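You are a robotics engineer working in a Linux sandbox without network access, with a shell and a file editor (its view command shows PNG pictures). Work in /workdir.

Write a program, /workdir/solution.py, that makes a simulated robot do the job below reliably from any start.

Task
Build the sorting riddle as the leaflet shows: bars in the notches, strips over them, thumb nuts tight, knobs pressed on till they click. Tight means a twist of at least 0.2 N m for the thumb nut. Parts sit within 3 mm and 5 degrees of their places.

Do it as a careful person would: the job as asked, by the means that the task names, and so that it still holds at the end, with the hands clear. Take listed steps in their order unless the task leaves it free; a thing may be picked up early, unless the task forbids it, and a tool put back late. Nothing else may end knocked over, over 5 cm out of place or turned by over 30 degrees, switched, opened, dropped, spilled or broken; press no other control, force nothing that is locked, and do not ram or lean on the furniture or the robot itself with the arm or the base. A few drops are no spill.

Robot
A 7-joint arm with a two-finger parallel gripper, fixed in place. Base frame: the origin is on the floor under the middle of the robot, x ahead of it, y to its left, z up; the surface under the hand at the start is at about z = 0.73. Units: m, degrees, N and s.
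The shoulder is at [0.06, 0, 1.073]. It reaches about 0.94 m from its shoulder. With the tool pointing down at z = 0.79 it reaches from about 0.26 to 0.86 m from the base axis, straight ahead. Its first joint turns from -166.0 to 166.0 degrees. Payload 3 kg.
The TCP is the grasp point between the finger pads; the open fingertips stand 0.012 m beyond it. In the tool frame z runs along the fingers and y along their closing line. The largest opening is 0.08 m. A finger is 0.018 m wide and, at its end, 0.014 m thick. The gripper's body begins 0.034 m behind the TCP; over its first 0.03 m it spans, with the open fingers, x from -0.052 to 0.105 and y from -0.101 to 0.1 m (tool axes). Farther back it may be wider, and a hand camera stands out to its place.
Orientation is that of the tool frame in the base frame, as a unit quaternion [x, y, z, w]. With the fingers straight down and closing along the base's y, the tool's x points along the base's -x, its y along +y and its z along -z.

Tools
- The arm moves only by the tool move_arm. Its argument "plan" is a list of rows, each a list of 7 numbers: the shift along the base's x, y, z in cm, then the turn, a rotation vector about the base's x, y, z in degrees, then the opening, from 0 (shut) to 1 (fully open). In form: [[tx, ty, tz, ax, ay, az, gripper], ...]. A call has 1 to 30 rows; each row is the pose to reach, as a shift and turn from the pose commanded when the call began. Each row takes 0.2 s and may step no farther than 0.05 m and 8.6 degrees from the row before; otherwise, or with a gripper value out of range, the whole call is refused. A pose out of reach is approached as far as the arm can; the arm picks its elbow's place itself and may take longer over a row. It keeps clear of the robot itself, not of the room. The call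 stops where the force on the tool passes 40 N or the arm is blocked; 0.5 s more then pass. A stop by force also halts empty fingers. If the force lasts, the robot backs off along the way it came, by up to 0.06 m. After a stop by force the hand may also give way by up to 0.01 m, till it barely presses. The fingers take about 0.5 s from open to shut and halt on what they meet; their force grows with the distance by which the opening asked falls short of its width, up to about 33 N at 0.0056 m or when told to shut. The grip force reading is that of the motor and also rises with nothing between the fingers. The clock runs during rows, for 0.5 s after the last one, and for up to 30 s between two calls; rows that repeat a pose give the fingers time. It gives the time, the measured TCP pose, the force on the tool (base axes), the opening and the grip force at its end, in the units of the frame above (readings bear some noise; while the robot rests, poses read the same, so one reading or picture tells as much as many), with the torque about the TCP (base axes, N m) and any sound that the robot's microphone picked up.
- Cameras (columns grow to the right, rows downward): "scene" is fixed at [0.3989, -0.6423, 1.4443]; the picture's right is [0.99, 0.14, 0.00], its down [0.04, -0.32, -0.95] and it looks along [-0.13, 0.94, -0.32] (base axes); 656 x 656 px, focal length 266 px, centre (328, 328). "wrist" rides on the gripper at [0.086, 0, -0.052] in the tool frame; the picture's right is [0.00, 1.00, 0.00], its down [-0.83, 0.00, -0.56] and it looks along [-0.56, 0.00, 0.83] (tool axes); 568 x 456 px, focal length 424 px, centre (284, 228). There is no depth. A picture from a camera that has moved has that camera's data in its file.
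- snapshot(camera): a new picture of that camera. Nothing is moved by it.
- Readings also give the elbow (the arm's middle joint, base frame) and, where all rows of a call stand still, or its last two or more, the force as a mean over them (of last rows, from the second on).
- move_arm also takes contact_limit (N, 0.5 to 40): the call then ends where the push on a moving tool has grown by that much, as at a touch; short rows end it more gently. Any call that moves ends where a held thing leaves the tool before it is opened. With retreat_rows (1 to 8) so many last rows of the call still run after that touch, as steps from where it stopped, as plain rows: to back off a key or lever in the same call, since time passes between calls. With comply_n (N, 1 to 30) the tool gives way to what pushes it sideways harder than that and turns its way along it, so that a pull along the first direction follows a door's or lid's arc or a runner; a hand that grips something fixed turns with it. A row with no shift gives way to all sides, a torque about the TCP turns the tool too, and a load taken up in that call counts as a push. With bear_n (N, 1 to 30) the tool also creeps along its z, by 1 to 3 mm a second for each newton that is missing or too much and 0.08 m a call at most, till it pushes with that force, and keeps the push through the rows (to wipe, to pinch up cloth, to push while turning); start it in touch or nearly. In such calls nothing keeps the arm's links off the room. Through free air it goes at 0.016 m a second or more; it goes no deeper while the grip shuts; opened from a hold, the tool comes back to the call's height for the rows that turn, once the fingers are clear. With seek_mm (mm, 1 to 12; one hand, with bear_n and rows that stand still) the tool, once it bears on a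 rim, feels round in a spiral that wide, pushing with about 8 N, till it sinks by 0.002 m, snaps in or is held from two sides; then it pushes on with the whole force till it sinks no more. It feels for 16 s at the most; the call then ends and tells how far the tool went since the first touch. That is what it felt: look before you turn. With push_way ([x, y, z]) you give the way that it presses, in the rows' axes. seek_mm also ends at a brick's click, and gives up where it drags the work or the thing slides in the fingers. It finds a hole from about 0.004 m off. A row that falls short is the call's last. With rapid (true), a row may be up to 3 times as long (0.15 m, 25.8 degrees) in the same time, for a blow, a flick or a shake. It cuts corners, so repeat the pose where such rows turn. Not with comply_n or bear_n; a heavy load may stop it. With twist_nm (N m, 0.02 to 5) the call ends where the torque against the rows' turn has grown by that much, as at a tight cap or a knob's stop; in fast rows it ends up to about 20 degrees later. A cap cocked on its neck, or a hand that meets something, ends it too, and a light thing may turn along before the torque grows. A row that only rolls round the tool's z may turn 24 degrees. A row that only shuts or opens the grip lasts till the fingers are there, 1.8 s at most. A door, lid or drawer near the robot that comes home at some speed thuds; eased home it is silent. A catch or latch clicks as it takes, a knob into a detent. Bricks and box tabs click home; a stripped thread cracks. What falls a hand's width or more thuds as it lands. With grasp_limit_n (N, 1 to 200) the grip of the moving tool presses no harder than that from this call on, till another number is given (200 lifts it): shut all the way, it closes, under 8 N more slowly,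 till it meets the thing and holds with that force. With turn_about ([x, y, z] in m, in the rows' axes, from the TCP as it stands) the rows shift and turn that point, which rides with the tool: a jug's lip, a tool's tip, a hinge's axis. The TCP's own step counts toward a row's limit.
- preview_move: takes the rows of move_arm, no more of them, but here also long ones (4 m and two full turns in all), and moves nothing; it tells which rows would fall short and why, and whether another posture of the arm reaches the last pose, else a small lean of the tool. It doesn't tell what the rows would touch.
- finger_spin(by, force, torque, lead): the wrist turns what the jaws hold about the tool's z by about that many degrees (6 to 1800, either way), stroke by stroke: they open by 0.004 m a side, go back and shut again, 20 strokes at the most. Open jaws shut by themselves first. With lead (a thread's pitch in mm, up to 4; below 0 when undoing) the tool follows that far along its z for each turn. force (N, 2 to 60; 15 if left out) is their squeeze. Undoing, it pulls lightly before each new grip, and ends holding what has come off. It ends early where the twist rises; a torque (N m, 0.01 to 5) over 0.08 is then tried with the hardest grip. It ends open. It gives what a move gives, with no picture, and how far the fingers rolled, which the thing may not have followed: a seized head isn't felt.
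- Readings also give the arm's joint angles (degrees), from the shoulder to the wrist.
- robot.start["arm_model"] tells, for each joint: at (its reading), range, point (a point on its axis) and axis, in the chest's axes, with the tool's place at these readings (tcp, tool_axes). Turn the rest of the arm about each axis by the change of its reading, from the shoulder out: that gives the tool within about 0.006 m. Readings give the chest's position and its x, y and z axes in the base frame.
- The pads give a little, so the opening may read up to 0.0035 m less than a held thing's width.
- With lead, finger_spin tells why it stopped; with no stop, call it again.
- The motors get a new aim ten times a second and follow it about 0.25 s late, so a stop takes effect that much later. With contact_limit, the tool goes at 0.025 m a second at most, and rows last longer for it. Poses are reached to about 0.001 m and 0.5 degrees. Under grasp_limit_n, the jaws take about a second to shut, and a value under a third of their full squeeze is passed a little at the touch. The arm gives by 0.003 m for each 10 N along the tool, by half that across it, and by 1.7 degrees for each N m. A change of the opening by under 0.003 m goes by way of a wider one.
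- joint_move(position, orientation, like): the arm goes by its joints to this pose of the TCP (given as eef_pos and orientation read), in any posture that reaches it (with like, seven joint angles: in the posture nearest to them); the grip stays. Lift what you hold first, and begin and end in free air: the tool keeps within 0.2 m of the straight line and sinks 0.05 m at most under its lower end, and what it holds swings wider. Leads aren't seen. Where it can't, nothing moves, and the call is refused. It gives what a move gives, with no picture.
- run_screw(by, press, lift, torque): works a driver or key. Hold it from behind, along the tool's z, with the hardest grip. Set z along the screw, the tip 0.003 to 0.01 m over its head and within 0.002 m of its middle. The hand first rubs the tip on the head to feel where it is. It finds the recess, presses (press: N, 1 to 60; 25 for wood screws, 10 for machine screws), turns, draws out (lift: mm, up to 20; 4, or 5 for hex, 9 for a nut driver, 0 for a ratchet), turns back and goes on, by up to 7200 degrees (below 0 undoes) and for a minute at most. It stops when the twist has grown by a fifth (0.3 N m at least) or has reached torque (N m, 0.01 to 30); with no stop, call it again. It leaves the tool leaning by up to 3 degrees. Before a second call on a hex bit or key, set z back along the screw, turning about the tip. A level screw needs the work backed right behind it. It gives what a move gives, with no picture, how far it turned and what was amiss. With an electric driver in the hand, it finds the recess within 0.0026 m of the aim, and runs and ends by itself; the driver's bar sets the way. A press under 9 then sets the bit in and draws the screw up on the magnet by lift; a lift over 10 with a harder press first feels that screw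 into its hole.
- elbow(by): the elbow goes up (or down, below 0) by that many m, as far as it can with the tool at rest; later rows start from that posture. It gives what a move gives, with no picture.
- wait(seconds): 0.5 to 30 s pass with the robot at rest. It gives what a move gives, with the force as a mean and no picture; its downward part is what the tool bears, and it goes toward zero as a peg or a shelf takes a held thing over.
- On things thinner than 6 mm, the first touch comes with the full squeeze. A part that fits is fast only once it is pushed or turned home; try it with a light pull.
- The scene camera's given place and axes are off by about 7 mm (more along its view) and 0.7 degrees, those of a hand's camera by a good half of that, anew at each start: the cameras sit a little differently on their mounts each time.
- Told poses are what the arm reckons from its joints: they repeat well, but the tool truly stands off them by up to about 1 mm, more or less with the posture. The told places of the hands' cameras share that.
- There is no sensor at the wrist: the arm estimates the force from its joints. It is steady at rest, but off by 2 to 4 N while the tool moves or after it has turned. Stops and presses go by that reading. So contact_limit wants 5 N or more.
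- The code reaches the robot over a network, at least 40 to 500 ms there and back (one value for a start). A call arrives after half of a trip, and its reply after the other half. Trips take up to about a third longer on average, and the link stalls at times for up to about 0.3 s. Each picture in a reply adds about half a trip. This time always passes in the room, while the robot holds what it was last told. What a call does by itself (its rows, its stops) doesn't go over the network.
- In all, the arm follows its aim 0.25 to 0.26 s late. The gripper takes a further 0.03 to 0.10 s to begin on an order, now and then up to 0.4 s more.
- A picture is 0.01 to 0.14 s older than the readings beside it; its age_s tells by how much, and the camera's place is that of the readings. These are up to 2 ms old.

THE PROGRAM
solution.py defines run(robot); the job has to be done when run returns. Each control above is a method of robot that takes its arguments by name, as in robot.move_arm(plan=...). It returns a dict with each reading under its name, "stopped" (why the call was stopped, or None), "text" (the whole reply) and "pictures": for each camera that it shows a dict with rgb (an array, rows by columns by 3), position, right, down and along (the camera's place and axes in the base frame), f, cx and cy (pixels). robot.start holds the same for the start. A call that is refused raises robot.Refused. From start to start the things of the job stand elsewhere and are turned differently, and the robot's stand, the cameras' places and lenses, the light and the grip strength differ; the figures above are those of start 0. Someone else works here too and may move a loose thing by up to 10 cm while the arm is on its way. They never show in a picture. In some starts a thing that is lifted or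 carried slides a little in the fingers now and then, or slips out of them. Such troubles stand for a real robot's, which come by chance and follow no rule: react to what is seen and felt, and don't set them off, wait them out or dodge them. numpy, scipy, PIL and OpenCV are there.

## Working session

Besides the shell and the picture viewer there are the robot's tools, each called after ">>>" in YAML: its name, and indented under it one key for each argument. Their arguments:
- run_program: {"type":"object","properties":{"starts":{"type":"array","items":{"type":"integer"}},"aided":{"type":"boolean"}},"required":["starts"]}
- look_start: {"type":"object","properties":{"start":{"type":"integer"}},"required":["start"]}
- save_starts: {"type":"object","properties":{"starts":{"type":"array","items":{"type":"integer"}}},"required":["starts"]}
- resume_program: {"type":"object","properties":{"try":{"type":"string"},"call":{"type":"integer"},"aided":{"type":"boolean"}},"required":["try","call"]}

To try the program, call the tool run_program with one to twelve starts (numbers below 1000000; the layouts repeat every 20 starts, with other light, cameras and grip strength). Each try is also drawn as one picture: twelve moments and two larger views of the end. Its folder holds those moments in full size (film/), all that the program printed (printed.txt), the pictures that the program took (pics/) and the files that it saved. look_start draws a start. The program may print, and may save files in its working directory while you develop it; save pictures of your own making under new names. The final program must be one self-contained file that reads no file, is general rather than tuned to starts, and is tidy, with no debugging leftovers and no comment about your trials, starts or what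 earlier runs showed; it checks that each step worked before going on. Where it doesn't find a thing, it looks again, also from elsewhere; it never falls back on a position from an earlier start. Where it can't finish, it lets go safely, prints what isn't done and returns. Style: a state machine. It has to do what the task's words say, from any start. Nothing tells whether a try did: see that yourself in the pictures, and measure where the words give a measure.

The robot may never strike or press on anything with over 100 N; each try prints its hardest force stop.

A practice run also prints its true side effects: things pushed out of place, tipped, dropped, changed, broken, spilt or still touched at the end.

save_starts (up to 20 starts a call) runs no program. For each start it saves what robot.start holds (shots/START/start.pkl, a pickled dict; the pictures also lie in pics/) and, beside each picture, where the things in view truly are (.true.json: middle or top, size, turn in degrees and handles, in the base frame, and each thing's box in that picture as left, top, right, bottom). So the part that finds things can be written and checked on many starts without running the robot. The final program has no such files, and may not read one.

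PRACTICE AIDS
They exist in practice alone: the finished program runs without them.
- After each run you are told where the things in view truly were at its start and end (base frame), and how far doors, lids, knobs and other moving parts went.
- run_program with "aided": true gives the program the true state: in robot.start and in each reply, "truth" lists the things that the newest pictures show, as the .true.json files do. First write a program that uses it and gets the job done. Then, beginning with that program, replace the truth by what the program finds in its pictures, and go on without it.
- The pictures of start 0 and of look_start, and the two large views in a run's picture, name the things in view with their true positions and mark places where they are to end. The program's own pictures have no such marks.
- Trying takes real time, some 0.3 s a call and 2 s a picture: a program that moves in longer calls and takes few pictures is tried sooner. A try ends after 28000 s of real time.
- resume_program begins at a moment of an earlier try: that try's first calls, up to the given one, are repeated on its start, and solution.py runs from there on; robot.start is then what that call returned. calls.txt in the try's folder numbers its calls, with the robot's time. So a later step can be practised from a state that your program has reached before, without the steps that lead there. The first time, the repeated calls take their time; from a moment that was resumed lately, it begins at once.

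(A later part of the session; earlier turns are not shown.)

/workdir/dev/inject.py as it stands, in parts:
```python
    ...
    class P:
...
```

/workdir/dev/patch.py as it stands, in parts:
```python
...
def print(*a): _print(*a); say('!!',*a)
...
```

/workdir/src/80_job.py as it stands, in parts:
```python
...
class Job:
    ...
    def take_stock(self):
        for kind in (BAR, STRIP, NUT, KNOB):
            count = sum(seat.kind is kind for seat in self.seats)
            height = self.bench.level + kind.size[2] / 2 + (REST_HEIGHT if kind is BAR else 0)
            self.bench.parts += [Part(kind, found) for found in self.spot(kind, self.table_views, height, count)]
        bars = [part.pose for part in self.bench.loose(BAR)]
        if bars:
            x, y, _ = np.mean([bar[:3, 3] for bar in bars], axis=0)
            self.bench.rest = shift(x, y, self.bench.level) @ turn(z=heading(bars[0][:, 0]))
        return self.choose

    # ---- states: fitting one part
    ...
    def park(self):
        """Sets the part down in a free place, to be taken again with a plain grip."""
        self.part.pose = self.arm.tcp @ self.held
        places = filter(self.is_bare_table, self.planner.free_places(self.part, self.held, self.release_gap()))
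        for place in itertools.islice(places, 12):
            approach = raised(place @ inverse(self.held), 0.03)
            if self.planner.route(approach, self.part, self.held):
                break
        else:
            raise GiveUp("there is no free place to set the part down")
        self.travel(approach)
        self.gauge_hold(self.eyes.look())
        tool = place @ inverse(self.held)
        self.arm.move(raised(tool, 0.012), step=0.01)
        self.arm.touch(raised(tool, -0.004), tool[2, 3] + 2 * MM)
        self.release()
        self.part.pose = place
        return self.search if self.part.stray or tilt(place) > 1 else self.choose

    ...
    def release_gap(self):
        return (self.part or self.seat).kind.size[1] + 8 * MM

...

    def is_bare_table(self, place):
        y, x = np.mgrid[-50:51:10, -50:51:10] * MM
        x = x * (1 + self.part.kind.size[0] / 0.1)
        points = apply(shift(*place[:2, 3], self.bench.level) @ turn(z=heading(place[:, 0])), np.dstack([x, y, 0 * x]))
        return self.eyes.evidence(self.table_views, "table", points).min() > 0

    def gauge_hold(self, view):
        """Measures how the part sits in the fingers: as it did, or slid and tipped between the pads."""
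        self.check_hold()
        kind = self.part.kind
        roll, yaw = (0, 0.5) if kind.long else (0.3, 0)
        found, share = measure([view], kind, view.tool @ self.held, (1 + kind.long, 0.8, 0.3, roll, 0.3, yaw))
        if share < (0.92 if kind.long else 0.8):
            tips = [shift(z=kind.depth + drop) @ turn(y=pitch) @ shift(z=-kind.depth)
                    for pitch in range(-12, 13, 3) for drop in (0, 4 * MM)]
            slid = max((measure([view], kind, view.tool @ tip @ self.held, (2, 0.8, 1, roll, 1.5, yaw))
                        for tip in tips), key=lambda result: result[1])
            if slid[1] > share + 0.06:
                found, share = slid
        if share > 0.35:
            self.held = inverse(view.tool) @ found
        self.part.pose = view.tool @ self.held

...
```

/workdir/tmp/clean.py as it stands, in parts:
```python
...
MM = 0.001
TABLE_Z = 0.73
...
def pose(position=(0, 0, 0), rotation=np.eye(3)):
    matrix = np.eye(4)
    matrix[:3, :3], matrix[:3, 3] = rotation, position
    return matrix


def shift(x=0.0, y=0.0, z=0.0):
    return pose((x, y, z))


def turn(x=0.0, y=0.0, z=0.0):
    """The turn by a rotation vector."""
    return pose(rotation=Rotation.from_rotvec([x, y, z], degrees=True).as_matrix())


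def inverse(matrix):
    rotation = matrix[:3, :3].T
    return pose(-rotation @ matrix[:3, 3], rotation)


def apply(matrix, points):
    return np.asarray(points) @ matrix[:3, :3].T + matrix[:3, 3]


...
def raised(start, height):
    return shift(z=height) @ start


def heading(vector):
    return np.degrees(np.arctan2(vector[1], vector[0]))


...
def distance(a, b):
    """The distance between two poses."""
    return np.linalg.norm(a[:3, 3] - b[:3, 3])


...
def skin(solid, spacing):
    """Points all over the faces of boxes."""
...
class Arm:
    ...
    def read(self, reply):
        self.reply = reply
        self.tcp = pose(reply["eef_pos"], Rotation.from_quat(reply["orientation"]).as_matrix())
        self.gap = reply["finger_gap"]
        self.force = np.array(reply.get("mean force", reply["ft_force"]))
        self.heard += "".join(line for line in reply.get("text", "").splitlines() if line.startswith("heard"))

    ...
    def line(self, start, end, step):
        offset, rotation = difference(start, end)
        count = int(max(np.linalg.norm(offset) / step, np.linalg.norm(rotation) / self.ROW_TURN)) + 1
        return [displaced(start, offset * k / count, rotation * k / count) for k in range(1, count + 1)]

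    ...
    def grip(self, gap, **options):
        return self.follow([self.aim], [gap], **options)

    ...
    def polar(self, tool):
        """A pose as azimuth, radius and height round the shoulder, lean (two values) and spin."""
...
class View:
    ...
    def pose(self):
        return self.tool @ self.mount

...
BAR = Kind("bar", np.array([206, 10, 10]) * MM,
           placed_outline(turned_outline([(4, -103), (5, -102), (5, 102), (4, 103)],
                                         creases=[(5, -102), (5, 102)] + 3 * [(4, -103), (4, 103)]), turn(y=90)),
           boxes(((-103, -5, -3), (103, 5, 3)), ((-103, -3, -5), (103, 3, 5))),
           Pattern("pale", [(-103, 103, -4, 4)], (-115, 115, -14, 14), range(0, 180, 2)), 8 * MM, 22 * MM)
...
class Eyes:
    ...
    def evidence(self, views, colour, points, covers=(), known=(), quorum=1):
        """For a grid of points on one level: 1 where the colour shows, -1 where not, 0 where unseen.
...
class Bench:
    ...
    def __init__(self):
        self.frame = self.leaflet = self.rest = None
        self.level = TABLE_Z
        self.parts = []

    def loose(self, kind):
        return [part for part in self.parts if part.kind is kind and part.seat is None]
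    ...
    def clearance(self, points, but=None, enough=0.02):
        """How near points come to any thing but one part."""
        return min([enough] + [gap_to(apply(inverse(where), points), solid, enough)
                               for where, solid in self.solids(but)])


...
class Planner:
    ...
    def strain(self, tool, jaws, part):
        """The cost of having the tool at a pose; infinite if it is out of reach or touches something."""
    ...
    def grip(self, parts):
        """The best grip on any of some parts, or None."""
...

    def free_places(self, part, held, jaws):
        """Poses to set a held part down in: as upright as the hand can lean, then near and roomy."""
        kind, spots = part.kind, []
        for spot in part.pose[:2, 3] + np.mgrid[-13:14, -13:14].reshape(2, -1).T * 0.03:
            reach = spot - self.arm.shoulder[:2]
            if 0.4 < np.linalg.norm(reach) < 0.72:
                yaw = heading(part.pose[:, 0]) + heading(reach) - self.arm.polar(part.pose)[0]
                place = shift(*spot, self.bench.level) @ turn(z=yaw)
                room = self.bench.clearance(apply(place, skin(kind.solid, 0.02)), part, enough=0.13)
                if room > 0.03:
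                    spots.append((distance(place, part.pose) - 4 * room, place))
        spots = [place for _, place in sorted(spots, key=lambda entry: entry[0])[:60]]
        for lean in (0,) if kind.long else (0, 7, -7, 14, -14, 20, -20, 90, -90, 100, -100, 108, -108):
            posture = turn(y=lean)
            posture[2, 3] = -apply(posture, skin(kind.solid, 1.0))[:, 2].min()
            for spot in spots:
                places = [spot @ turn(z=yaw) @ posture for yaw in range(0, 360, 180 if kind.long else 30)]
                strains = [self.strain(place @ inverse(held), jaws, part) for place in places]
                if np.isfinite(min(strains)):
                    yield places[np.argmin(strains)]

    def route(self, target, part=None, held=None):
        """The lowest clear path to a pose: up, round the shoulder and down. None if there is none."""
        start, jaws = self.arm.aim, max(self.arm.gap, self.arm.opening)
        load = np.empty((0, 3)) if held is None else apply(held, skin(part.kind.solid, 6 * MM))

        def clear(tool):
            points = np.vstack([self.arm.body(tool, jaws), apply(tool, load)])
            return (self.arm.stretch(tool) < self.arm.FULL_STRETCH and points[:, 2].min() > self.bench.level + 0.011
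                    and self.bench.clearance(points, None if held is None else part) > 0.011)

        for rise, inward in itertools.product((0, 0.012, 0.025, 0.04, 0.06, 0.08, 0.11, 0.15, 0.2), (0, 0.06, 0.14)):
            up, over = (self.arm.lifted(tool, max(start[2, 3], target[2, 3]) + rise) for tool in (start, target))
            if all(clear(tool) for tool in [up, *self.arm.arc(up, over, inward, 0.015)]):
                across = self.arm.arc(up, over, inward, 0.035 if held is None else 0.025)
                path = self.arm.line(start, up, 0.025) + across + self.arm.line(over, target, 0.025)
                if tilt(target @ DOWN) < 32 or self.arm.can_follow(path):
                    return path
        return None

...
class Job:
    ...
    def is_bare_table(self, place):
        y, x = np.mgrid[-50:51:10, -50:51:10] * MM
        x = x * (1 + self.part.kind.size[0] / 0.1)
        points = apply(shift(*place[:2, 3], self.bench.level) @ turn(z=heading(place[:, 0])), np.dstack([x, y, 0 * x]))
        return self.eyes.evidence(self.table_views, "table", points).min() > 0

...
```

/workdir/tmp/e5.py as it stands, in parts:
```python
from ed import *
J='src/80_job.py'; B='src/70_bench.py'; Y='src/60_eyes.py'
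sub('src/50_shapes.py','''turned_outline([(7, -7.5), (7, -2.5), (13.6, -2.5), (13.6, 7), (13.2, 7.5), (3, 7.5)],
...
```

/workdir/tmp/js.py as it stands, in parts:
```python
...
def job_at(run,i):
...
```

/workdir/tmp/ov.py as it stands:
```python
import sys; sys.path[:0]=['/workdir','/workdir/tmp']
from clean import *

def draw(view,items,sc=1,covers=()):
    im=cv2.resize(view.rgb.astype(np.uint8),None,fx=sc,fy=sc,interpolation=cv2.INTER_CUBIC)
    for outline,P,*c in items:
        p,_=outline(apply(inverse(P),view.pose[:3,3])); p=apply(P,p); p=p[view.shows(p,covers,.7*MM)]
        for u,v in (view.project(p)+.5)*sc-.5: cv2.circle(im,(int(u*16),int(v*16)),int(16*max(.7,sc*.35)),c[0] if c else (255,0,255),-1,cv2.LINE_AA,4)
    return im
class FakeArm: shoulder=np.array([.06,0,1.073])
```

```bash
cd /workdir && cat src/60_eyes.py dev/patch.py dev/inject.py tmp/js.py; ls runs | tail -30; cat tmp/tr2.py
```

```text
# ---------------------------------------------------------------- seeing

LEVEL_GRID = np.mgrid[-3:3:31j, -3:3:31j, 0:1].reshape(3, -1).T


def measure(views, kind, guess, spread, covers=()):
    """A part's pose from a guess that is off by about spread, and the share of its outline that fits."""
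    if kind.long:
        reach = max(2.5 * spread[1] * MM * view.focal / distance(view.pose, guess) for view in views) + 2
        guess, _ = refine(views, kind.outline, guess, spread, (reach, reach / 2 + 1), covers)
        offsets = np.linspace(-4, 4, 161)[:, None] * [spread[0], 0, 0]
    else:
        offsets = LEVEL_GRID * spread[:3]
    guess = scan(views, kind.outline, guess, offsets * MM, covers)
    return refine(views, kind.outline, guess, spread, (3, 2) if kind.long else (5, 3, 2), covers)


def tumbles(kind):
    """Turns from lying flat, spread over all in which a fallen part may come to rest."""
    if kind.long:
        return [turn(x=roll) for roll in ((0,) if kind is BAR else (0, 25, -25, 60, -60, 90))]
    return [turn(z=azimuth) @ turn(y=lean) for lean in np.linspace(0, 180, 9)
            for azimuth in np.linspace(0, 360, int(13 * np.sin(np.radians(lean))) + 1, endpoint=False)]


def identify(views, kind, guess, covers, level):
    """Like measure, for a part that may have tumbled. The share is cut if the pose reaches into the table."""
    def merit(result):
        found, share = result
        return share - max(level - 2 * MM - apply(found, skin(kind.solid, 1.0))[:, 2].min(), 0) / (10 * MM)

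    if kind.long:
        spread = (6, 3, 3, 10 * (kind is STRIP), 2, 3)
        fits = [measure(views, kind, guess @ tumble, spread, covers) for tumble in tumbles(kind)]
    else:
        spread, head = (3, 3, 3, 10, 10, 0), shift(z=kind.size[2] / 6)
        fits = [refine(views, kind.outline, guess @ tumble @ inverse(head), spread, (9, 5), covers)
                for tumble in tumbles(kind)]
    likely = [found for found, _ in sorted(fits, key=merit)[-8:]]
    if not kind.long:
        likely.append(likely[-1] @ head @ turn(y=180) @ inverse(head))
    best = max((refine(views, kind.outline, found, spread, (5, 3, 2), covers) for found in likely), key=merit)
    return best[0], merit(best)


class Eyes:
    """Takes pictures with the hand camera and finds things in them."""

    def __init__(self, arm):
        self.arm = arm
        self.mount = NOMINAL_MOUNT
        self.table_colour = None

    def look(self):
        self.arm.rest()
        picture = self.arm.robot.snapshot(camera="wrist")["pictures"]["wrist"]
        return View(picture, self.arm.tcp, self.mount, self.arm.gap)

    def learn_table_colour(self, views):
        pixels = np.vstack([view.rgb[::4, ::4].reshape(-1, 3) for view in views]) + 2
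        green = (pixels[:, 1] > 1.04 * pixels[:, 0]) & (pixels[:, 1] > 1.02 * pixels[:, 2])
        self.table_colour = np.median(pixels[green] if green.any() else pixels, axis=0)

    def mask(self, view, colour):
        red, green, blue = np.log((cv2.blur(view.rgb, (2, 2)) + 2) / self.table_colour).transpose(2, 0, 1)
        return COLOURS[colour](red - green, blue - green, green).astype(np.float32)

    def colour_share(self, views, kind, where, covers=()):
        """How much of a part at a pose shows in its colour, of all that should show of it."""
        points = apply(where, skin(0.65 * kind.solid if not kind.long else kind.solid * [1, 0.5, 0.5], 4 * MM))
        samples = []
        for view in views:
            columns, rows = view.project(points[view.shows(points, covers, 3 * MM)]).round().astype(int).T
            samples += list(self.mask(view, kind.pattern.colour)[rows, columns])
        return np.mean(samples) if samples else 0.0

    def evidence(self, views, colour, points, covers=(), known=(), quorum=1):
        """For a grid of points on one level: 1 where the colour shows, -1 where not, 0 where unseen.

        Nothing counts that is behind one of the covers, or in line with one of the known things.
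        What fewer pictures than the quorum show counts less.
        """
        total = seen_by = 0
        for view in views:
            coarse = np.mgrid[0:view.size[1]:6, 0:view.size[0]:6][::-1].transpose(1, 2, 0) + 2.5
            open_sight = np.all([view.shows(view.on_level(coarse.reshape(-1, 2), height), things, 3 * MM)
                                 for height, things in ((points[0, 0, 2], covers), (TABLE_Z, known))], axis=0)
            open_sight = cv2.resize(open_sight.reshape(coarse.shape[:2]).astype(np.float32), view.size.tolist())
            layers = np.dstack([(2 * self.mask(view, colour) - 1) * open_sight, open_sight])
            layers = cv2.remap(layers, view.project(points).astype(np.float32), None, cv2.INTER_LINEAR)
            total, seen_by = total + layers[..., 0], seen_by + layers[..., 1]
        return total / np.maximum(seen_by, quorum)

    def sightings(self, views, pattern, heights, covers=(), known=(), count=1, least=0.3):
        """Level poses, each at one of some heights, at which the pictures match a pattern, best first."""
        corners = np.vstack([view.on_level(np.array(SIGNS).clip(0) * view.size, min(heights)) for view in views])
        corners = (corners - self.arm.shoulder)[:, :2].clip(-1.1, 1.1) + self.arm.shoulder[:2]
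        (x0, y0), (x1, y1) = corners.min(0), corners.max(0)
        y, x = np.mgrid[y0:y1:pattern.cell, x0:x1:pattern.cell]
        scores, yaws, z = np.full(x.shape, -1.0), np.zeros(x.shape), np.zeros(x.shape)
        for height in heights:
            field = self.evidence(views, pattern.colour, np.dstack([x, y, np.full_like(x, height)]), covers, known)
            for yaw in pattern.yaws:
                score = cv2.filter2D(field, -1, pattern.stencil(yaw), borderType=cv2.BORDER_CONSTANT)
                yaws[score > scores], z[score > scores] = yaw, height
                scores = np.maximum(scores, score)
        points, found = np.dstack([x, y, z]), []
        while len(found) < count and scores.max() > least:
            peak = np.unravel_index(scores.argmax(), scores.shape)
            found.append(shift(*points[peak]) @ turn(z=yaws[peak]))
            local = apply(inverse(found[-1]), points)
            scores[pattern.covers(pattern.surround, local[..., 0], local[..., 1])] = -1
        return found

    def slanted_sightings(self, views, kind, near, heights, covers, known):
        """Rough poses of a long part, on the line through most of the space that shows in its colour."""
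        z, y, x = np.meshgrid(heights, *2 * [np.arange(-0.15, 0.15, 2 * MM)], indexing="ij")
        points = np.vstack([layer[self.evidence(views, kind.pattern.colour, layer, covers, known, quorum=2) > 0.7]
                            for layer in np.stack([x + near[0], y + near[1], z], -1)])
        if len(points) < 50:
            return []
        pairs = np.random.default_rng(0).choice(points, (400, 2))
        points = points[max((np.linalg.norm(np.cross(points - a, unit(b - a + 1e-9)), axis=1) < 0.6 * kind.size[1]
                             for a, b in pairs), key=np.sum)]
        axis = np.linalg.eigh(np.cov(points.T))[1][:, -1]
        line = pose(points.mean(0)) @ turn(z=heading(axis)) @ turn(y=-np.degrees(np.arcsin(axis[2])))
        first, last = np.percentile(apply(inverse(line), points)[:, 0], (0.5, 99.5))
        return [line @ shift(first + kind.size[0] / 2), line @ shift(last - kind.size[0] / 2)]

    def calibrate(self, views, frame):
        """Fits the camera's mount and the frame's pose together. Returns that pose and the fit's share."""
        middle = shift(z=FRAME_TOP)
        marks = [(view, view.project(seen[:3, 3])) for view in views
                 for seen in self.sightings([view], FRAME_PATTERN, [(frame @ middle)[2, 3]], least=0.45)]
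        spread = np.array([4, 4, 4, 0.5, 0.5, 0.5, 10, 10, 0.4, 0, 0, 2])

        def place(x, view):
            return inverse(view.tool @ self.mount @ nudge(x[:6])) @ frame @ nudge(x[6:])

        def misses(x):
            return np.concatenate([x, *[(view.pixels((place(x * spread, view) @ middle)[:3, 3]) - pixel) / 3
                                        for view, pixel in marks]])

        x = least_squares(misses, np.zeros(12), loss="soft_l1").x * spread
        for outline, reaches in ((None, ()), (frame_rim, (12, 8, 5)), (frame_outline, (3, 2))):
            if outline:
                x, share = fit(views, outline, place, spread, reaches)
            self.mount, frame = self.mount @ nudge(x[:6]), frame @ nudge(x[6:])
            for view in views:
                view.mount = self.mount
        return frame, share




# ======== dev instrumentation (not in the final file)
import pickle, time, sys, traceback
np.set_printoptions(precision=1,suppress=True,linewidth=170)
LOG=[]; J=[None]; T0=time.time(); OUT=[]
def say(*a):
    j=J[0]; OUT.append('%5.0f '%(j.arm.reply['clock'] if j else 0)+' '.join(str(x) for x in a))
_print=print
def print(*a): _print(*a); say('!!',*a)
_look=Eyes.look
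def look(self):
    v=_look(self); j=J[0]; b=j.bench
    LOG.append(dict(state=STATE[0],seat=j.seat and j.seat.name,jpg=cv2.imencode('.png',v.rgb.astype(np.uint8))[1],f=v.focal,tcp=v.tool,gap=v.gap,mount=v.mount,frame=b.frame,leaflet=b.leaflet,rest=b.rest,held=j.held,
        parts=[(p.kind.name,p.pose.copy(),p.seat and p.seat.name,p is j.part) for p in b.parts],table=self.table_colour,clock=self.arm.reply['clock'],joints=self.arm.reply['joint angles']))
    v.index=len(LOG)-1
    return v
Eyes.look=look
_measure=measure
def measure(views,kind,guess,spread,covers=()):
    P,sh=_measure(views,kind,guess,spread,covers); d=inverse(guess)@P; SH.append(sh)
    if STATE[0] not in("take_stock","search"): say('   fit',kind.name,'v%d'%views[-1].index,'n%d'%len(views),d[:3,3]*1000,rotation_vector(d),'%.2f'%sh)
    return P,sh
_gf=Job.gauge_frame
def gf(self,views):
    F=self.bench.frame; _gf(self,views); d=inverse(F)@self.bench.frame; say('   frame',d[:3,3]*1000,rotation_vector(d)[2].round(2))
Job.gauge_frame=gf
SH=[]; TQ=[]
_read=Arm.read
def read(self,reply):
    _read(self,reply)
    if STATE[0]=='tighten': TQ.append('%.1f:%.2f'%(self.gap*1000,reply['wrist_torque'][2]))
    h=[l for l in reply.get('text','').split('\n') if l.startswith('heard')]
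    if J[0] and (reply.get('stopped') or h): say('   stop',(reply.get('stopped') or '').replace('stopped in row','r').replace('the force on the tool changed by as much as was aske','touch|').split('|')[0][:90],h,self.tcp[:3,3]*1000,'F',self.force,'gap',self.gap)
Arm.read=read
_lower=Job.lower
def lower(self,h):
    r=_lower(self,h); say('   lowered to %.1f'%(r*1000),'F',self.arm.force); return r
Job.lower=lower
STATE=['']
STOP_AT=None
def wrap(name):
    f=getattr(Job,name)
    def g(self,*a):
        STATE[0]=name
        if name!='choose': say(name,self.seat.name if self.seat else '','t%.0f'%(time.time()-T0))
        if name==STOP_AT: return None
        r=f(self,*a)
        if name=='pick' and self.held is not None: say('   held',self.held[:3,3]*1000,rotation_vector(DOWN@self.held),'gap',self.arm.gap,self.arm.reply['grip_force'],'polar',self.arm.polar(self.arm.tcp)[[0,3,4,5]],'stretch %.3f'%self.arm.stretch(self.arm.tcp))
        if name=='tighten': say('   twist',len(TQ),*TQ[-13:]); TQ.clear()
        if name=='calibrate': d=inverse(NOMINAL_MOUNT)@self.eyes.mount; say('   mount',d[:3,3]*1000,rotation_vector(d),'frame',self.bench.frame[:3,3]*1000,heading(self.bench.frame[:,0]))
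        if name=='take_stock':
            for p in self.bench.parts: say('   part',p.kind.name,p.pose[:3,3]*1000)
        return r
    setattr(Job,name,g)
for n in 'survey calibrate take_stock choose pick park carry line_up lay_bar lay_strip start_nut tighten press_knob check_seat feel_top inspect shove nudge_bar recover search'.split(): wrap(n)
def run(robot):
    j=Job(robot); J[0]=j
    try: j.run()
    except Exception: print(traceback.format_exc())
    finally:
        pickle.dump(LOG,open('log.pkl','wb')); open('trace.txt','w').write('\n'.join(OUT)+'\n'); _print('real %.0f s'%(time.time()-T0))
_uw=Arm.unwind
def uw(self):
    a=self.reply['joint angles']; _uw(self); say('!! unwind',a[:3],'->',self.reply['joint angles'][:3])
Arm.unwind=uw
def cf(self,path):
    plan=self.plan([(target,self.opening) for target in path[::-1-len(path)//self.ROWS_PER_CALL][::-1]])
    r=self.robot.preview_move(plan=plan)
    if 'would fall short' in r: say('!! preview',len(plan),self.polar(path[-1])[[0,3,4,5]],'%.3f'%self.stretch(path[-1]),r['text'][17:150])
    return 'would fall short' not in r
Arm.can_follow=cf
_id=identify
def identify(views,kind,guess,covers,level):
    P,sh=_id(views,kind,guess,covers,level); say('   identify',kind.name,'v%d'%views[-1].index,'n%d'%len(views),P[:3,3]*1000,'tilt %.0f'%tilt(P),'%.2f'%sh); return P,sh
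# ---- fault injection (dev only): the jaws are opened somewhere on the way to the seat
import random
RNG=random.Random(); DONE=set()
_travel=Job.travel
def travel(self,target):
    a=self.arm
    if STATE[0]=='carry' and self.seat not in DONE:
        DONE.add(self.seat)
        if RNG.random()<INJECT.get(self.seat.kind.name,0):
            nasty=RNG.random()<NASTY
            if nasty:
                t=raised(target@turn(y=RNG.choice((-1,1))*RNG.uniform(10,25)),RNG.uniform(.02,.05)); t=shift(RNG.uniform(-.1,.1),RNG.uniform(-.1,.1))@t
                if not a.reaches(t): t=raised(target,.03)
            path=self.planner.route(t if nasty else target,self.part,self.held)
            if path:
                k=RNG.randrange(len(path)//2 if nasty else 2,len(path)); path=(path+[path[-1]]*4)[:k+4]
                say('!! INJECT',self.seat.name,'nasty' if nasty else '',k,len(path))
                a.follow(path,[0]*k+[self.part.kind.size[1]+.016]*4); a.rest(); a.grip(0)
                self.check_hold()
    _travel(self,target)
Job.travel=travel
_ex=Job.examine
NAMES={'bar':'aluminium bar','knob':'red knob'}
def examine(self,kind,hint):
    f=_ex(self,kind,hint); tr=TRUTH[0] or []
    tr=tr['things'] if isinstance(tr,dict) else tr
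    at=(hint if f is None else f)[:3,3]
    c=sorted([t for t in tr if t['name']==NAMES.get(kind.name,kind.name)],key=lambda t:np.linalg.norm(t['centre']-at))[:1]
    say('!!  examine v%d'%(len(LOG)-1),'NONE' if f is None else 'tilt %.0f'%tilt(f),'in frame',apply(inverse(self.bench.frame),at)*1000,[('err',(at-t['centre'])*1000,'tilt',t['tilt']) for t in c])
    return f
Job.examine=examine
TRUTH=[None]
_look2=Eyes.look
def look2(self):
    r=self.arm.robot; s=r.snapshot
    class P:
        def __getattr__(_,n): return getattr(r,n)
        def snapshot(_,**k): x=s(**k); TRUTH[0]=x.get('truth'); return x
    self.arm.robot=P()
    try: v=_look2(self)
    finally: self.arm.robot=r
    LOG[-1]['truth']=TRUTH[0]; return v
Eyes.look=look2
def quick(self):
    self.part.tight=True; self.release(); self.bench.follow_frame(); return self.choose
if QUICK: Job.tighten=quick
from lv import *
np.set_printoptions(precision=1,suppress=True)
class R:
    class Refused(Exception): pass
    def preview_move(self,**k): return {}
def job_at(run,i):
    L=load(run); e=L[i]
    r=R(); r.start=pickle.load(open('/workdir/shots/%d/start.pkl'%(int(run.split('start')[1])%20),'rb'))
    j=Job(r); b=j.bench; b.frame=e['frame']; b.leaflet=e['leaflet']; b.rest=e['rest']; b.level=.73
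    seats={s.name:s for s in j.seats}
    b.parts=[Part(K[k],P,seats.get(s)) for k,P,s,_ in e['parts']]
    j.eyes.mount=e['mount']; j.eyes.table_colour=e['table']; j.arm.aim=j.arm.tcp=e['tcp']; j.arm.gap=e['gap']; j.arm.opening=e['gap']
    n=[i for i,e in enumerate(L) if e['state']=='pick'][0]
    j.table_views=[view(x) for x in L[:n]]
    for v in j.table_views: v.mount=L[n]['mount']
    return j,L
030_start0
030_start13
030_start16
030_start18
030_start3
030_start7
031_start0
032_start0
033_start40
033_start42
033_start44
033_start46
033_start49
033_start51
033_start53
033_start58
034_start40
035_start49
036_start61
036_start62
036_start67
036_start70
036_start75
036_start79
037_start61
037_start62
037_start67
037_start70
037_start75
037_start79
import sys,re,glob
# recovery traces
for d in sorted(glob.glob('/workdir/runs/'+sys.argv[1]+'*')):
    L=open(d+'/trace.txt').read().split('\n'); print('==',d.split('/')[-1]); on=0; last=''; 
    for l in L:
        w=l.split()
        if len(w)<2: continue
        s=None
        if w[1]=='!!':
            if 'not in the fingers' in l and 'INJECT' in last: continue
            s=re.sub(r"array|np\.float64|[\[\]()',]|in frame",'',l[9:]); s=re.sub(' +',' ',s)[:120]; on=1
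        elif w[1]=='identify': s='  id '+' '.join(w[-3:])
        elif w[1]=='held' and on: s='  held lean'+re.sub(' +',' ',l.split(']')[1])+'] gap'+l.split('gap')[1][:7]+re.sub(' +',' ',l.split('polar')[1])
        elif w[1] in('park','nudge_bar'): s='  '+w[1]
        elif w[1]=='line_up': on=0
        elif w[1]=='stop' and ('passed its' in l or 'left' in l or 'blocked' in l): s='  '+l[9:50]
        if s: print(w[0],s); last=s
```

```bash
cd /workdir && tail -22 runs/037_start61/trace.txt | cut -c1-200; echo; tail -22 runs/037_start67/trace.txt | cut -c1-200; cat tmp/lv.py
```

```text
  183    frame [-0.1 -0.3 -0. ] 0.02
  183    fit bar v25 n1 [-1.   0.2  0.1] [-0. -0. -0.] 1.00
  183 feel_top bar 1 t181
  188    stop r 10: touch [] [ 678.  -119.7  777.6] F [0.2 1.9 1.1] gap 0.0
  189 pick bar 2 t183
  194    fit bar v26 n1 [-0.6  0.7  0. ] [-0.  -0.  -0.7] 0.97
  198    held [-36.6   0.    7.8] [ 0.2 -0.1 -0. ] gap 0.0091 23.1 polar [15.2  0.  -0.3 80. ] stretch 0.488
  198 carry bar 2 t188
  198 !! INJECT bar 2 nasty 17 21
  205 !! bar 2: the part is not in the fingers
  205 recover bar 2 t195
  208 search bar 2 t196
  238    identify bar v31 n3 [ 597.9 -145.4  753.9] tilt 11 0.84
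  238    identify bar v31 n3 [ 597.9 -145.4  753.9] tilt 11 0.84
  238 !!  examine v31 tilt 11 in frame [-25.2  20.2  24. ] [('err', array([-0.1, -0.4, -1.1]), 'tilt', 79)]
  238 pick bar 2 t225
  249    fit bar v32 n1 [-0.2 -0.1  0. ] [-0. -0.  0.] 0.92
  253    held [-37.4   0.    8.1] [0.2 0.1 0. ] gap 0.0091 23.2 polar [-18.6 -10.5  -3.3 106.6] stretch 0.479
  253 park bar 2 t232
  253 park bar 2 t253
  281    stop r 2: touch [] [ 596.5 -180.3  769.1] F [-0.4  0.1  0.8] gap 0.0091
  284 !! Gave up: there is no free place to set the part down. Not done: bar 2, bar 3, bar 4, bar 5, bar 6, bar 7, clamp strip 1, clamp strip 2, thumb nut 1, thumb nut 2, thumb nut 3, thumb nut 4, kno

  420    frame [-0.2 -0.  -0.1] -0.06
  420    fit bar v47 n1 [-0.2  0.1 -0.2] [ 0.  -0.  -0.1] 1.00
  420 feel_top bar 4 t339
  426    stop r 10: touch [] [558.6 386.7 777.7] F [0.  1.8 2.3] gap 0.0
  427 pick bar 5 t341
  432    fit bar v48 n1 [-0.5  0.9 -0.1] [-0.  -0.1 -0.1] 0.93
  436    held [-36.7   0.    8. ] [-0.3 -0.  -0.2] gap 0.0087 41.9 polar [65.1  0.2  0.2 36.5] stretch 0.532
  436 carry bar 5 t345
  436 !! INJECT bar 5  14 18
  444 !! bar 5: the part is not in the fingers
  444 recover bar 5 t348
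  447 search bar 5 t349
  479    identify bar v53 n3 [517.4 414.7 759.9] tilt 14 0.62
  479    identify bar v53 n3 [517.3 414.7 759.9] tilt 14 0.63
  479 !!  examine v53 tilt 14 in frame [49.2  9.3 30. ] [('err', array([ 2.3,  0.7, -0.1]), 'tilt', 104)]
  479 pick bar 5 t383
  501    fit bar v54 n1 [ 1.2  2.4 -0.2] [ 0.   0.1 -0.1] 0.96
  505    held [-77.5   0.   21.4] [-0.2 10.1  0.1] gap 0.0087 41.7 polar [ 49.2   7.7  17.1 -99.9] stretch 0.612
  505 park bar 5 t392
  505 park bar 5 t392
  507    stop r 3: touch [] [472.6 477.6 782.8] F [-0.2  0.4  0.5] gap 0.0087
  511 !! Gave up: there is no free place to set the part down. Not done: bar 5, bar 6, bar 7, clamp strip 1, clamp strip 2, thumb nut 1, thumb nut 2, thumb nut 3, thumb nut 4, knob 1, knob 2.
# usage: lv.py out run:idx[,idx..] ... [cols=..] [sc=..] [ov=1]
import sys,pickle; sys.path[:0]=['/workdir','/workdir/tmp']
from ov import *
import clean as S
K={k.name:k for k in (BAR,STRIP,NUT,KNOB)}
def load(run): return pickle.load(open('/workdir/runs/%s/log.pkl'%run,'rb'))
def view(e):
    rgb=cv2.imdecode(e['jpg'],1)
    return View(dict(rgb=rgb,f=e['f'],cx=284,cy=228),e['tcp'],e['mount'],e['gap'])
if __name__=='__main__':
    o=dict(cols=3,sc=1,ov=0,crop=0); ims=[]
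    for a in sys.argv[2:]:
        if '=' in a: k,v=a.split('='); o[k]=eval(v)
    for a in sys.argv[2:]:
        if '=' in a: continue
        run,idx=a.split(':'); L=load(run)
        for i in eval('['+idx+']'):
            e=L[i]; v=view(e); items=[]
            if o['ov']:
                n=L[min(i+1,len(L)-1)] if o['ov']==2 else e
                if n['frame'] is not None: items.append((frame_outline,n['frame'],(0,255,255)))
                items+=[(K[k].outline,P) for k,P,_,_ in n['parts']]
            im=draw(v,items,o['sc'])
            if o['crop']: c=[int(x*o['sc']) for x in o['crop']]; im=np.ascontiguousarray(im[c[1]:c[3],c[0]:c[2]])
            cv2.putText(im,'%s v%d %s'%(run,i,e['state']),(3,14),0,0.45,(255,255,0),1); ims.append(im)
    while len(ims)%o['cols']: ims.append(ims[0]*0)
    cv2.imwrite(sys.argv[1],np.vstack([np.hstack(ims[i:i+o['cols']]) for i in range(0,len(ims),o['cols'])])[...,::-1])
```

```bash
cd /workdir/tmp && cat ../src/*.py > clean.py && cat > fp.py <<'E'
from js import *
import time
for run,idx,held,rot in (('037_start61',32,(-37.4,0,8.1),(0,0,0)),('037_start67',54,(-77.5,0,21.4),(0,10,0))):
    j,L=job_at(run,idx); e=L[idx]
    k=[i for i,p in enumerate(e['parts']) if p[3]][0]; j.part=j.bench.parts[k]; j.seat=j.seats[0]
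    g=j.planner.grip([j.part]); print(run,g and g.jaws)
    j.arm.aim=j.arm.tcp=g.tool; j.held=inverse(g.tool)@j.part.pose@g.around; j.arm.gap=.009; j.arm.opening=0
    j.part.pose=j.arm.tcp@j.held
    t=time.time(); P=list(j.planner.free_places(j.part,j.held,.018)); print(len(P),time.time()-t)
    B=[p for p in P if j.is_bare_table(p)]; print('bare',len(B),time.time()-t)
    for p in P[:60:4]:
        print(p[:3,3]*1000,round(heading(p[:,0])),j.is_bare_table(p),bool(j.planner.route(raised(p@inverse(j.held),.03),j.part,j.held)),j.arm.polar(p@inverse(j.held))[[0,3,4,5]])
    # evidence map
    y,x=np.mgrid[-.9:.9:.003,-.1:1:.003]
    ev=j.eyes.evidence(j.table_views,'table',np.dstack([x,y,0*x+.73]))
    im=np.dstack([((ev+1)*127).astype(np.uint8)]*3).copy()
    for p in P:
        a,b=apply(p,BAR.ends)[:,:2]
        f=lambda q:(int((q[0]+.1)/.003),int((q[1]+.9)/.003))
        cv2.line(im,f(a),f(b),(0,0,255),1)
    cv2.imwrite('fp_%s.png'%run[-2:],im)
cv2.imwrite('o.png',np.hstack([cv2.imread('fp_61.png'),cv2.imread('fp_67.png')]))
E
python3 fp.py
```

```text
037_start61 0.022
48 0.5939936637878418
bare 0 18.02392601966858
[ 237.9 -385.4  735. ] 38 False True [-70.    0.    0.  107.9]
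[ 237.9 -415.4  735. ] 36 False True [-71.3   0.    0.  107.6]
[ 207.9 -445.4  735. ] 32 False True [-75.9   0.    0.  107.5]
[ 207.9 -505.4  735. ] 29 False True [-77.5   0.    0.  107. ]
[ 237.9 -475.4  735. ] 34 False True [-73.5   0.    0.  107.1]
[ 327.9 -325.4  735. ] 53 False True [-55.3   0.    0.  107.9]
[ 357.9 -385.4  735. ] 51 False True [-56.4   0.    0.  107.3]
[ 387.9 -295.4  735. ] 61 False True [-46.6   0.    0.  107.7]
[ 357.9 -325.4  735. ] 56 False True [-52.1   0.    0.  107.7]
[ 267.9 -505.4  735. ] 36 False True [-71.3   0.    0.  106.9]
[ 297.9 -475.4  735. ] 40 False True [-67.2   0.    0.  107. ]
[ 357.9 -535.4  735. ] 42 False True [-64.2   0.    0.  106.5]
037_start67 0.017
0 0.35846495628356934
bare 0 0.3584930896759033
```

View /workdir/tmp/o.png

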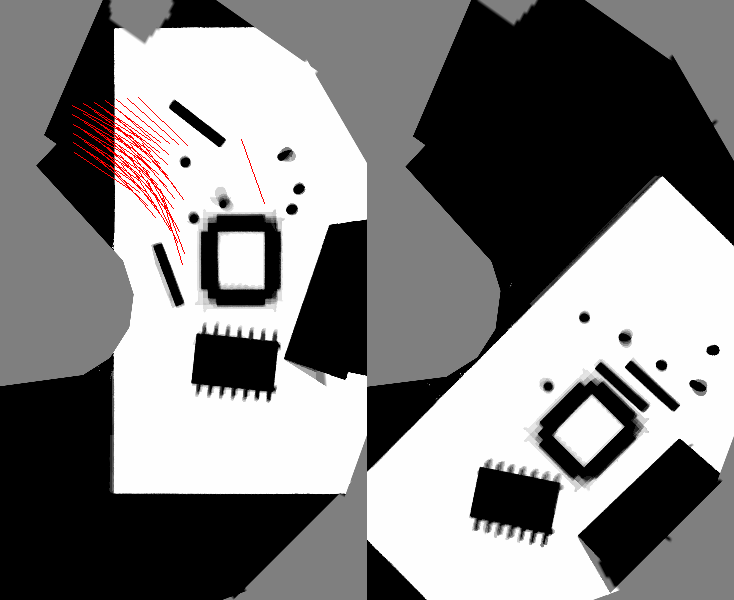

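```bash
cd /workdir && cat tmp/ed.py && python3 - <<'E'
import sys; sys.path.insert(0,'tmp')
import re
p='src/70_bench.py'; s=open(p).read()
a=s.index('    def free_places('); b=s.index('    def route(')
s=s[:a]+'''    def free_places(self, part, held, jaws):
        """Poses to set a held part down in: as upright as the hand can lean, then near and roomy."""
        kind, outside, spots = part.kind, skin(part.kind.solid, 0.02), []
        for azimuth, radius, yaw in itertools.product(
                range(-90, 131, 3), np.arange(0.41, 0.72, 0.03), range(0, 180, 30) if kind.long else (0,)):
            spot = shift(*self.arm.shoulder[:2], self.bench.level) @ turn(z=azimuth) @ shift(radius) @ turn(z=yaw)
            if self.bench.clutter.query(apply(spot, outside)[:, :2])[0].min() > 0.038:
                room = self.bench.clearance(apply(spot, outside), part, enough=0.13)
                if room > 0.03:
                    spots.append((distance(spot, part.pose) - 4 * room, spot))
        spots = [spot for _, spot in sorted(spots, key=lambda entry: entry[0])[:60]]
        drop = 3 * MM if kind.long else 0       # the fingertips may come down before a long part does
        for lean in (0,) if kind.long else (0, 7, -7, 14, -14, 20, -20, 90, -90, 100, -100, 108, -108):
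            posture = turn(y=lean)
            posture[2, 3] = -apply(posture, skin(kind.solid, 1.0))[:, 2].min()
            for spot in spots:
                places = [spot @ turn(z=yaw) @ posture for yaw in range(0, 360, 180 if kind.long else 30)]
                strains = [self.strain(raised(place @ inverse(held), drop), jaws, part) for place in places]
                if np.isfinite(min(strains)):
                    yield places[np.argmin(strains)]

'''+s[b:]
s=s.replace('''        self.level = TABLE_Z
        self.parts = []
''','''        self.level = TABLE_Z
        self.parts = []
        self.clutter = None     # the points on the table's level that were not seen to be bare table
''')
open(p,'w').write(s)
p='src/80_job.py'; s=open(p).read()
a=s.index('    def is_bare_table('); b=s.index('    def gauge_hold(')
s=s[:a]+s[b:]
s=s.replace('''        places = filter(self.is_bare_table, self.planner.free_places(self.part, self.held, self.release_gap()))
        for place in itertools.islice(places, 12):''','''        for place in itertools.islice(self.planner.free_places(self.part, self.held, self.release_gap()), 12):''')
s=s.replace('''@ turn(z=heading(bars[0][:, 0]))
        return self.choose''','''@ turn(z=heading(bars[0][:, 0]))
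        self.bench.clutter = KDTree(self.eyes.clutter(self.table_views, self.bench.level))
        return self.choose''')
open(p,'w').write(s)
p='src/60_eyes.py'; s=open(p).read()
s=s.replace('''    def sightings(self, views, pattern''','''    def clutter(self, views, level):
        """The x and y of all points on the table's level that the pictures do not show as bare table."""
        y, x = np.mgrid[-1.1:1.1:5 * MM, -1.1:1.1:5 * MM]
        points = np.dstack([x, y, np.full_like(x, level)])
        return points[self.evidence(views, "table", points) <= 0][:, :2]

    def sightings(self, views, pattern''',1)
open(p,'w').write(s)
E
cd tmp && cat ../src/*.py > clean.py && python3 - <<'E'
s=open('js.py').read()
if 'clutter' not in s:
    s=s.replace("    return j,L","    b.clutter=KDTree(j.eyes.clutter(j.table_views,b.level))\n    return j,L")
    open('js.py','w').write(s)
s=open('fp.py').read()
s=s.replace("    B=[p for p in P if j.is_bare_table(p)]; print('bare',len(B),time.time()-t)\n","").replace("j.is_bare_table(p),","").replace("P[:60:4]","P[:12:3]")
open('fp.py','w').write(s)
E
python3 fp.py
```

```text
def sub(path, old, new, count=1):
    path='/workdir/'+path
    s=open(path).read()
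    assert s.count(old)>=1, (path, old)
    assert count!=1 or s.count(old)==1, (path, old, s.count(old))
    open(path,'w').write(s.replace(old,new))
def between(path, start, end, new):
    path='/workdir/'+path
    s=open(path).read()
    assert s.count(start)==1,(start,s.count(start))
    a=s.index(start); b=s.index(end,a+len(start))
    open(path,'w').write(s[:a]+new+s[b:])
037_start61 0.022
60 1.217024803161621
[ 299.5 -369.   735. ] 93 True [-59.2   0.    0.  152.2]
[ 318.5 -356.   735. ] 96 True [-56.2   0.    0.  152.2]
[ 336.2 -380.2  735. ] 66 True [-57.8   0.    0.  123.8]
[334.2 304.7 735. ] 78 True [45.2  0.  -0.  32.8]
037_start67 0.017
60 1.2416481971740723
[145.4 401.1 735. ] 138 True [67.3  9.4 -3.3 70.7]
[106.2 437.7 735. ] 114 True [77.8  5.9 -8.1 36.2]
[129.  434.7 735. ] 111 True [74.8  5.9 -8.1 36.2]
[207.1 382.9 735. ] 159 True [ 57.9   9.8   1.9 101.1]
```

```bash
cd /workdir && python3 tmp/tr2.py 037_start70 | tail -30; grep -n "search\|shove\|pick" runs/037_start70/trace.txt | tail -20
```

```text
896   id tilt 18 -1.11
896  examine v77 NONE -1. -59.8 39.9 err 0.7 -1.2 9. tilt 90
919   id tilt 15 0.55
919   id tilt 14 0.59
919  examine v80 NONE -1. -0.4 39.9 err 0.7 -1.2 9. tilt 90
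943   id tilt 20 0.40
943   id tilt 17 -0.38
943  examine v83 NONE 32.9 -28.7 46.9 err -2.3 1.8 19. tilt 103
967   id tilt 19 0.49
967   id tilt 17 -0.34
967  examine v86 NONE 11.7 -89.5 32.9 err 12.7 28.8 2. tilt 90
1086  examine v102 NONE 262.5 48.8 32.9 err 0.6 -2.5 10. tilt 90
1108  examine v105 NONE 261.1 13.5 25.9 err -1.4 1.5 3. tilt 90
1139   id tilt 3 0.11
1139   id tilt 3 0.12
1139  examine v108 NONE -984.9 373.7 4.9 err 431.6 -961.5 -26. tilt 90
1172  examine v111 NONE -7.6 84.1 32.9 err -54.4 -65.5 2. tilt 90
1227   id tilt 44 0.25
1227   id tilt 44 -9.04
1227  examine v118 NONE 198.4 45.2 18.9 err 48.4 -45.4 -4. tilt 90
1350   id tilt 10 -0.37
1350   id tilt 8 0.00
1350  examine v137 NONE -1036.4 373.6 4.9 err 468.1 -997.9 -26. tilt 90
1372   id tilt 9 0.00
1372   id tilt 9 0.00
1372  examine v139 NONE -780.3 -83.1 4.9 err 568.1 -535.9 -26. tilt 90
1396   id tilt 1 0.00
1396   id tilt 8 0.15
1396  examine v142 NONE -764.8 -39.3 39.9 err 540.1 -541.9 10. tilt 90
1410 Gave up: no bar is to be found. Not done: bar 5 bar 6 bar 7 clamp strip 1 clamp strip 2 thumb nut 1 thumb nut 2 thumb nu
20:   88 pick bar 1 t112
53:  154 pick bar 2 t142
86:  190 pick bar 3 t162
119:  227 pick bar 4 t185
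152:  264 pick bar 5 t210
159:  285 search bar 5 t222
163:  318 shove bar 5 t292
165:  370 search bar 5 t325
178:  472 shove bar 5 t433
180:  529 search bar 5 t463
184:  563 shove bar 5 t520
186:  615 search bar 5 t548
199:  719 shove bar 5 t661
201:  776 search bar 5 t695
205:  810 shove bar 5 t753
207:  862 search bar 5 t784
```

```bash
cd /workdir/tmp && sed -n 152,206p ../runs/037_start70/trace.txt | cut -c1-170 | grep -v identify; python3 lv.py o.png 037_start70:44,45,46,50,51,52 sc=0.8
```

```text
  264 pick bar 5 t210
  269    fit bar v29 n1 [ 0.2  1.5 -0.1] [ 0.  -0.1  0.1] 0.87
  274    held [-37.    0.    7.4] [ 0.3 -0.3  0.2] gap 0.0087 30.0 polar [82.  -0.4  0.  42.4] stretch 0.596
  274 carry bar 5 t215
  274 !! INJECT bar 5 nasty 15 19
  282 !! bar 5: the part is not in the fingers
  282 recover bar 5 t221
  285 search bar 5 t222
  318 !!  examine v34 tilt 14 in frame [ 29.1 -31.9  27.5] [('err', array([ 2.6,  1.4, -0.3]), 'tilt', 103)]
  318 shove bar 5 t292
  318 !! bar 5: no grip is in reach and clear
  370 search bar 5 t325
  405 !!  examine v39 NONE in frame [ -1.7 -60.3  39.9] [('err', array([ 1.6, -1.3,  9. ]), 'tilt', 90)]
  428 !!  examine v42 NONE in frame [ 32.2 -29.2  46.9] [('err', array([-1.4,  1.7, 19. ]), 'tilt', 103)]
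  450 !!  examine v45 NONE in frame [-1.7 -0.9 39.9] [('err', array([ 1.6, -1.3,  9. ]), 'tilt', 90)]
  472 !!  examine v48 tilt 13 in frame [ 29.6 -31.9  27.4] [('err', array([ 2.3,  1.8, -0.5]), 'tilt', 103)]
  472 shove bar 5 t433
  472 !! bar 5: no grip is in reach and clear
  529 search bar 5 t463
  563 !!  examine v53 tilt 14 in frame [ 29.3 -31.9  27.1] [('err', array([ 2.5,  1.5, -0.8]), 'tilt', 103)]
  563 shove bar 5 t520
  563 !! bar 5: no grip is in reach and clear
  615 search bar 5 t548
  650 !!  examine v58 NONE in frame [ -0.8 -60.   39.9] [('err', array([ 0.7, -0.9,  9. ]), 'tilt', 90)]
  672 !!  examine v61 NONE in frame [-2.2  0.8 39.9] [('err', array([ 0.7, -2.9,  9. ]), 'tilt', 90)]
  696 !!  examine v64 NONE in frame [ 33.1 -28.9  46.9] [('err', array([-2.3,  2.1, 19. ]), 'tilt', 103)]
  719 !!  examine v67 tilt 12 in frame [ 29.9 -32.2  27.6] [('err', array([ 2.3,  2.2, -0.3]), 'tilt', 103)]
  719 shove bar 5 t661
  719 !! bar 5: no grip is in reach and clear
  776 search bar 5 t695
  810 !!  examine v72 tilt 13 in frame [ 29.3 -31.8  28. ] [('err', array([2.5, 1.4, 0.1]), 'tilt', 103)]
  810 shove bar 5 t753
  810 !! bar 5: no grip is in reach and clear
```

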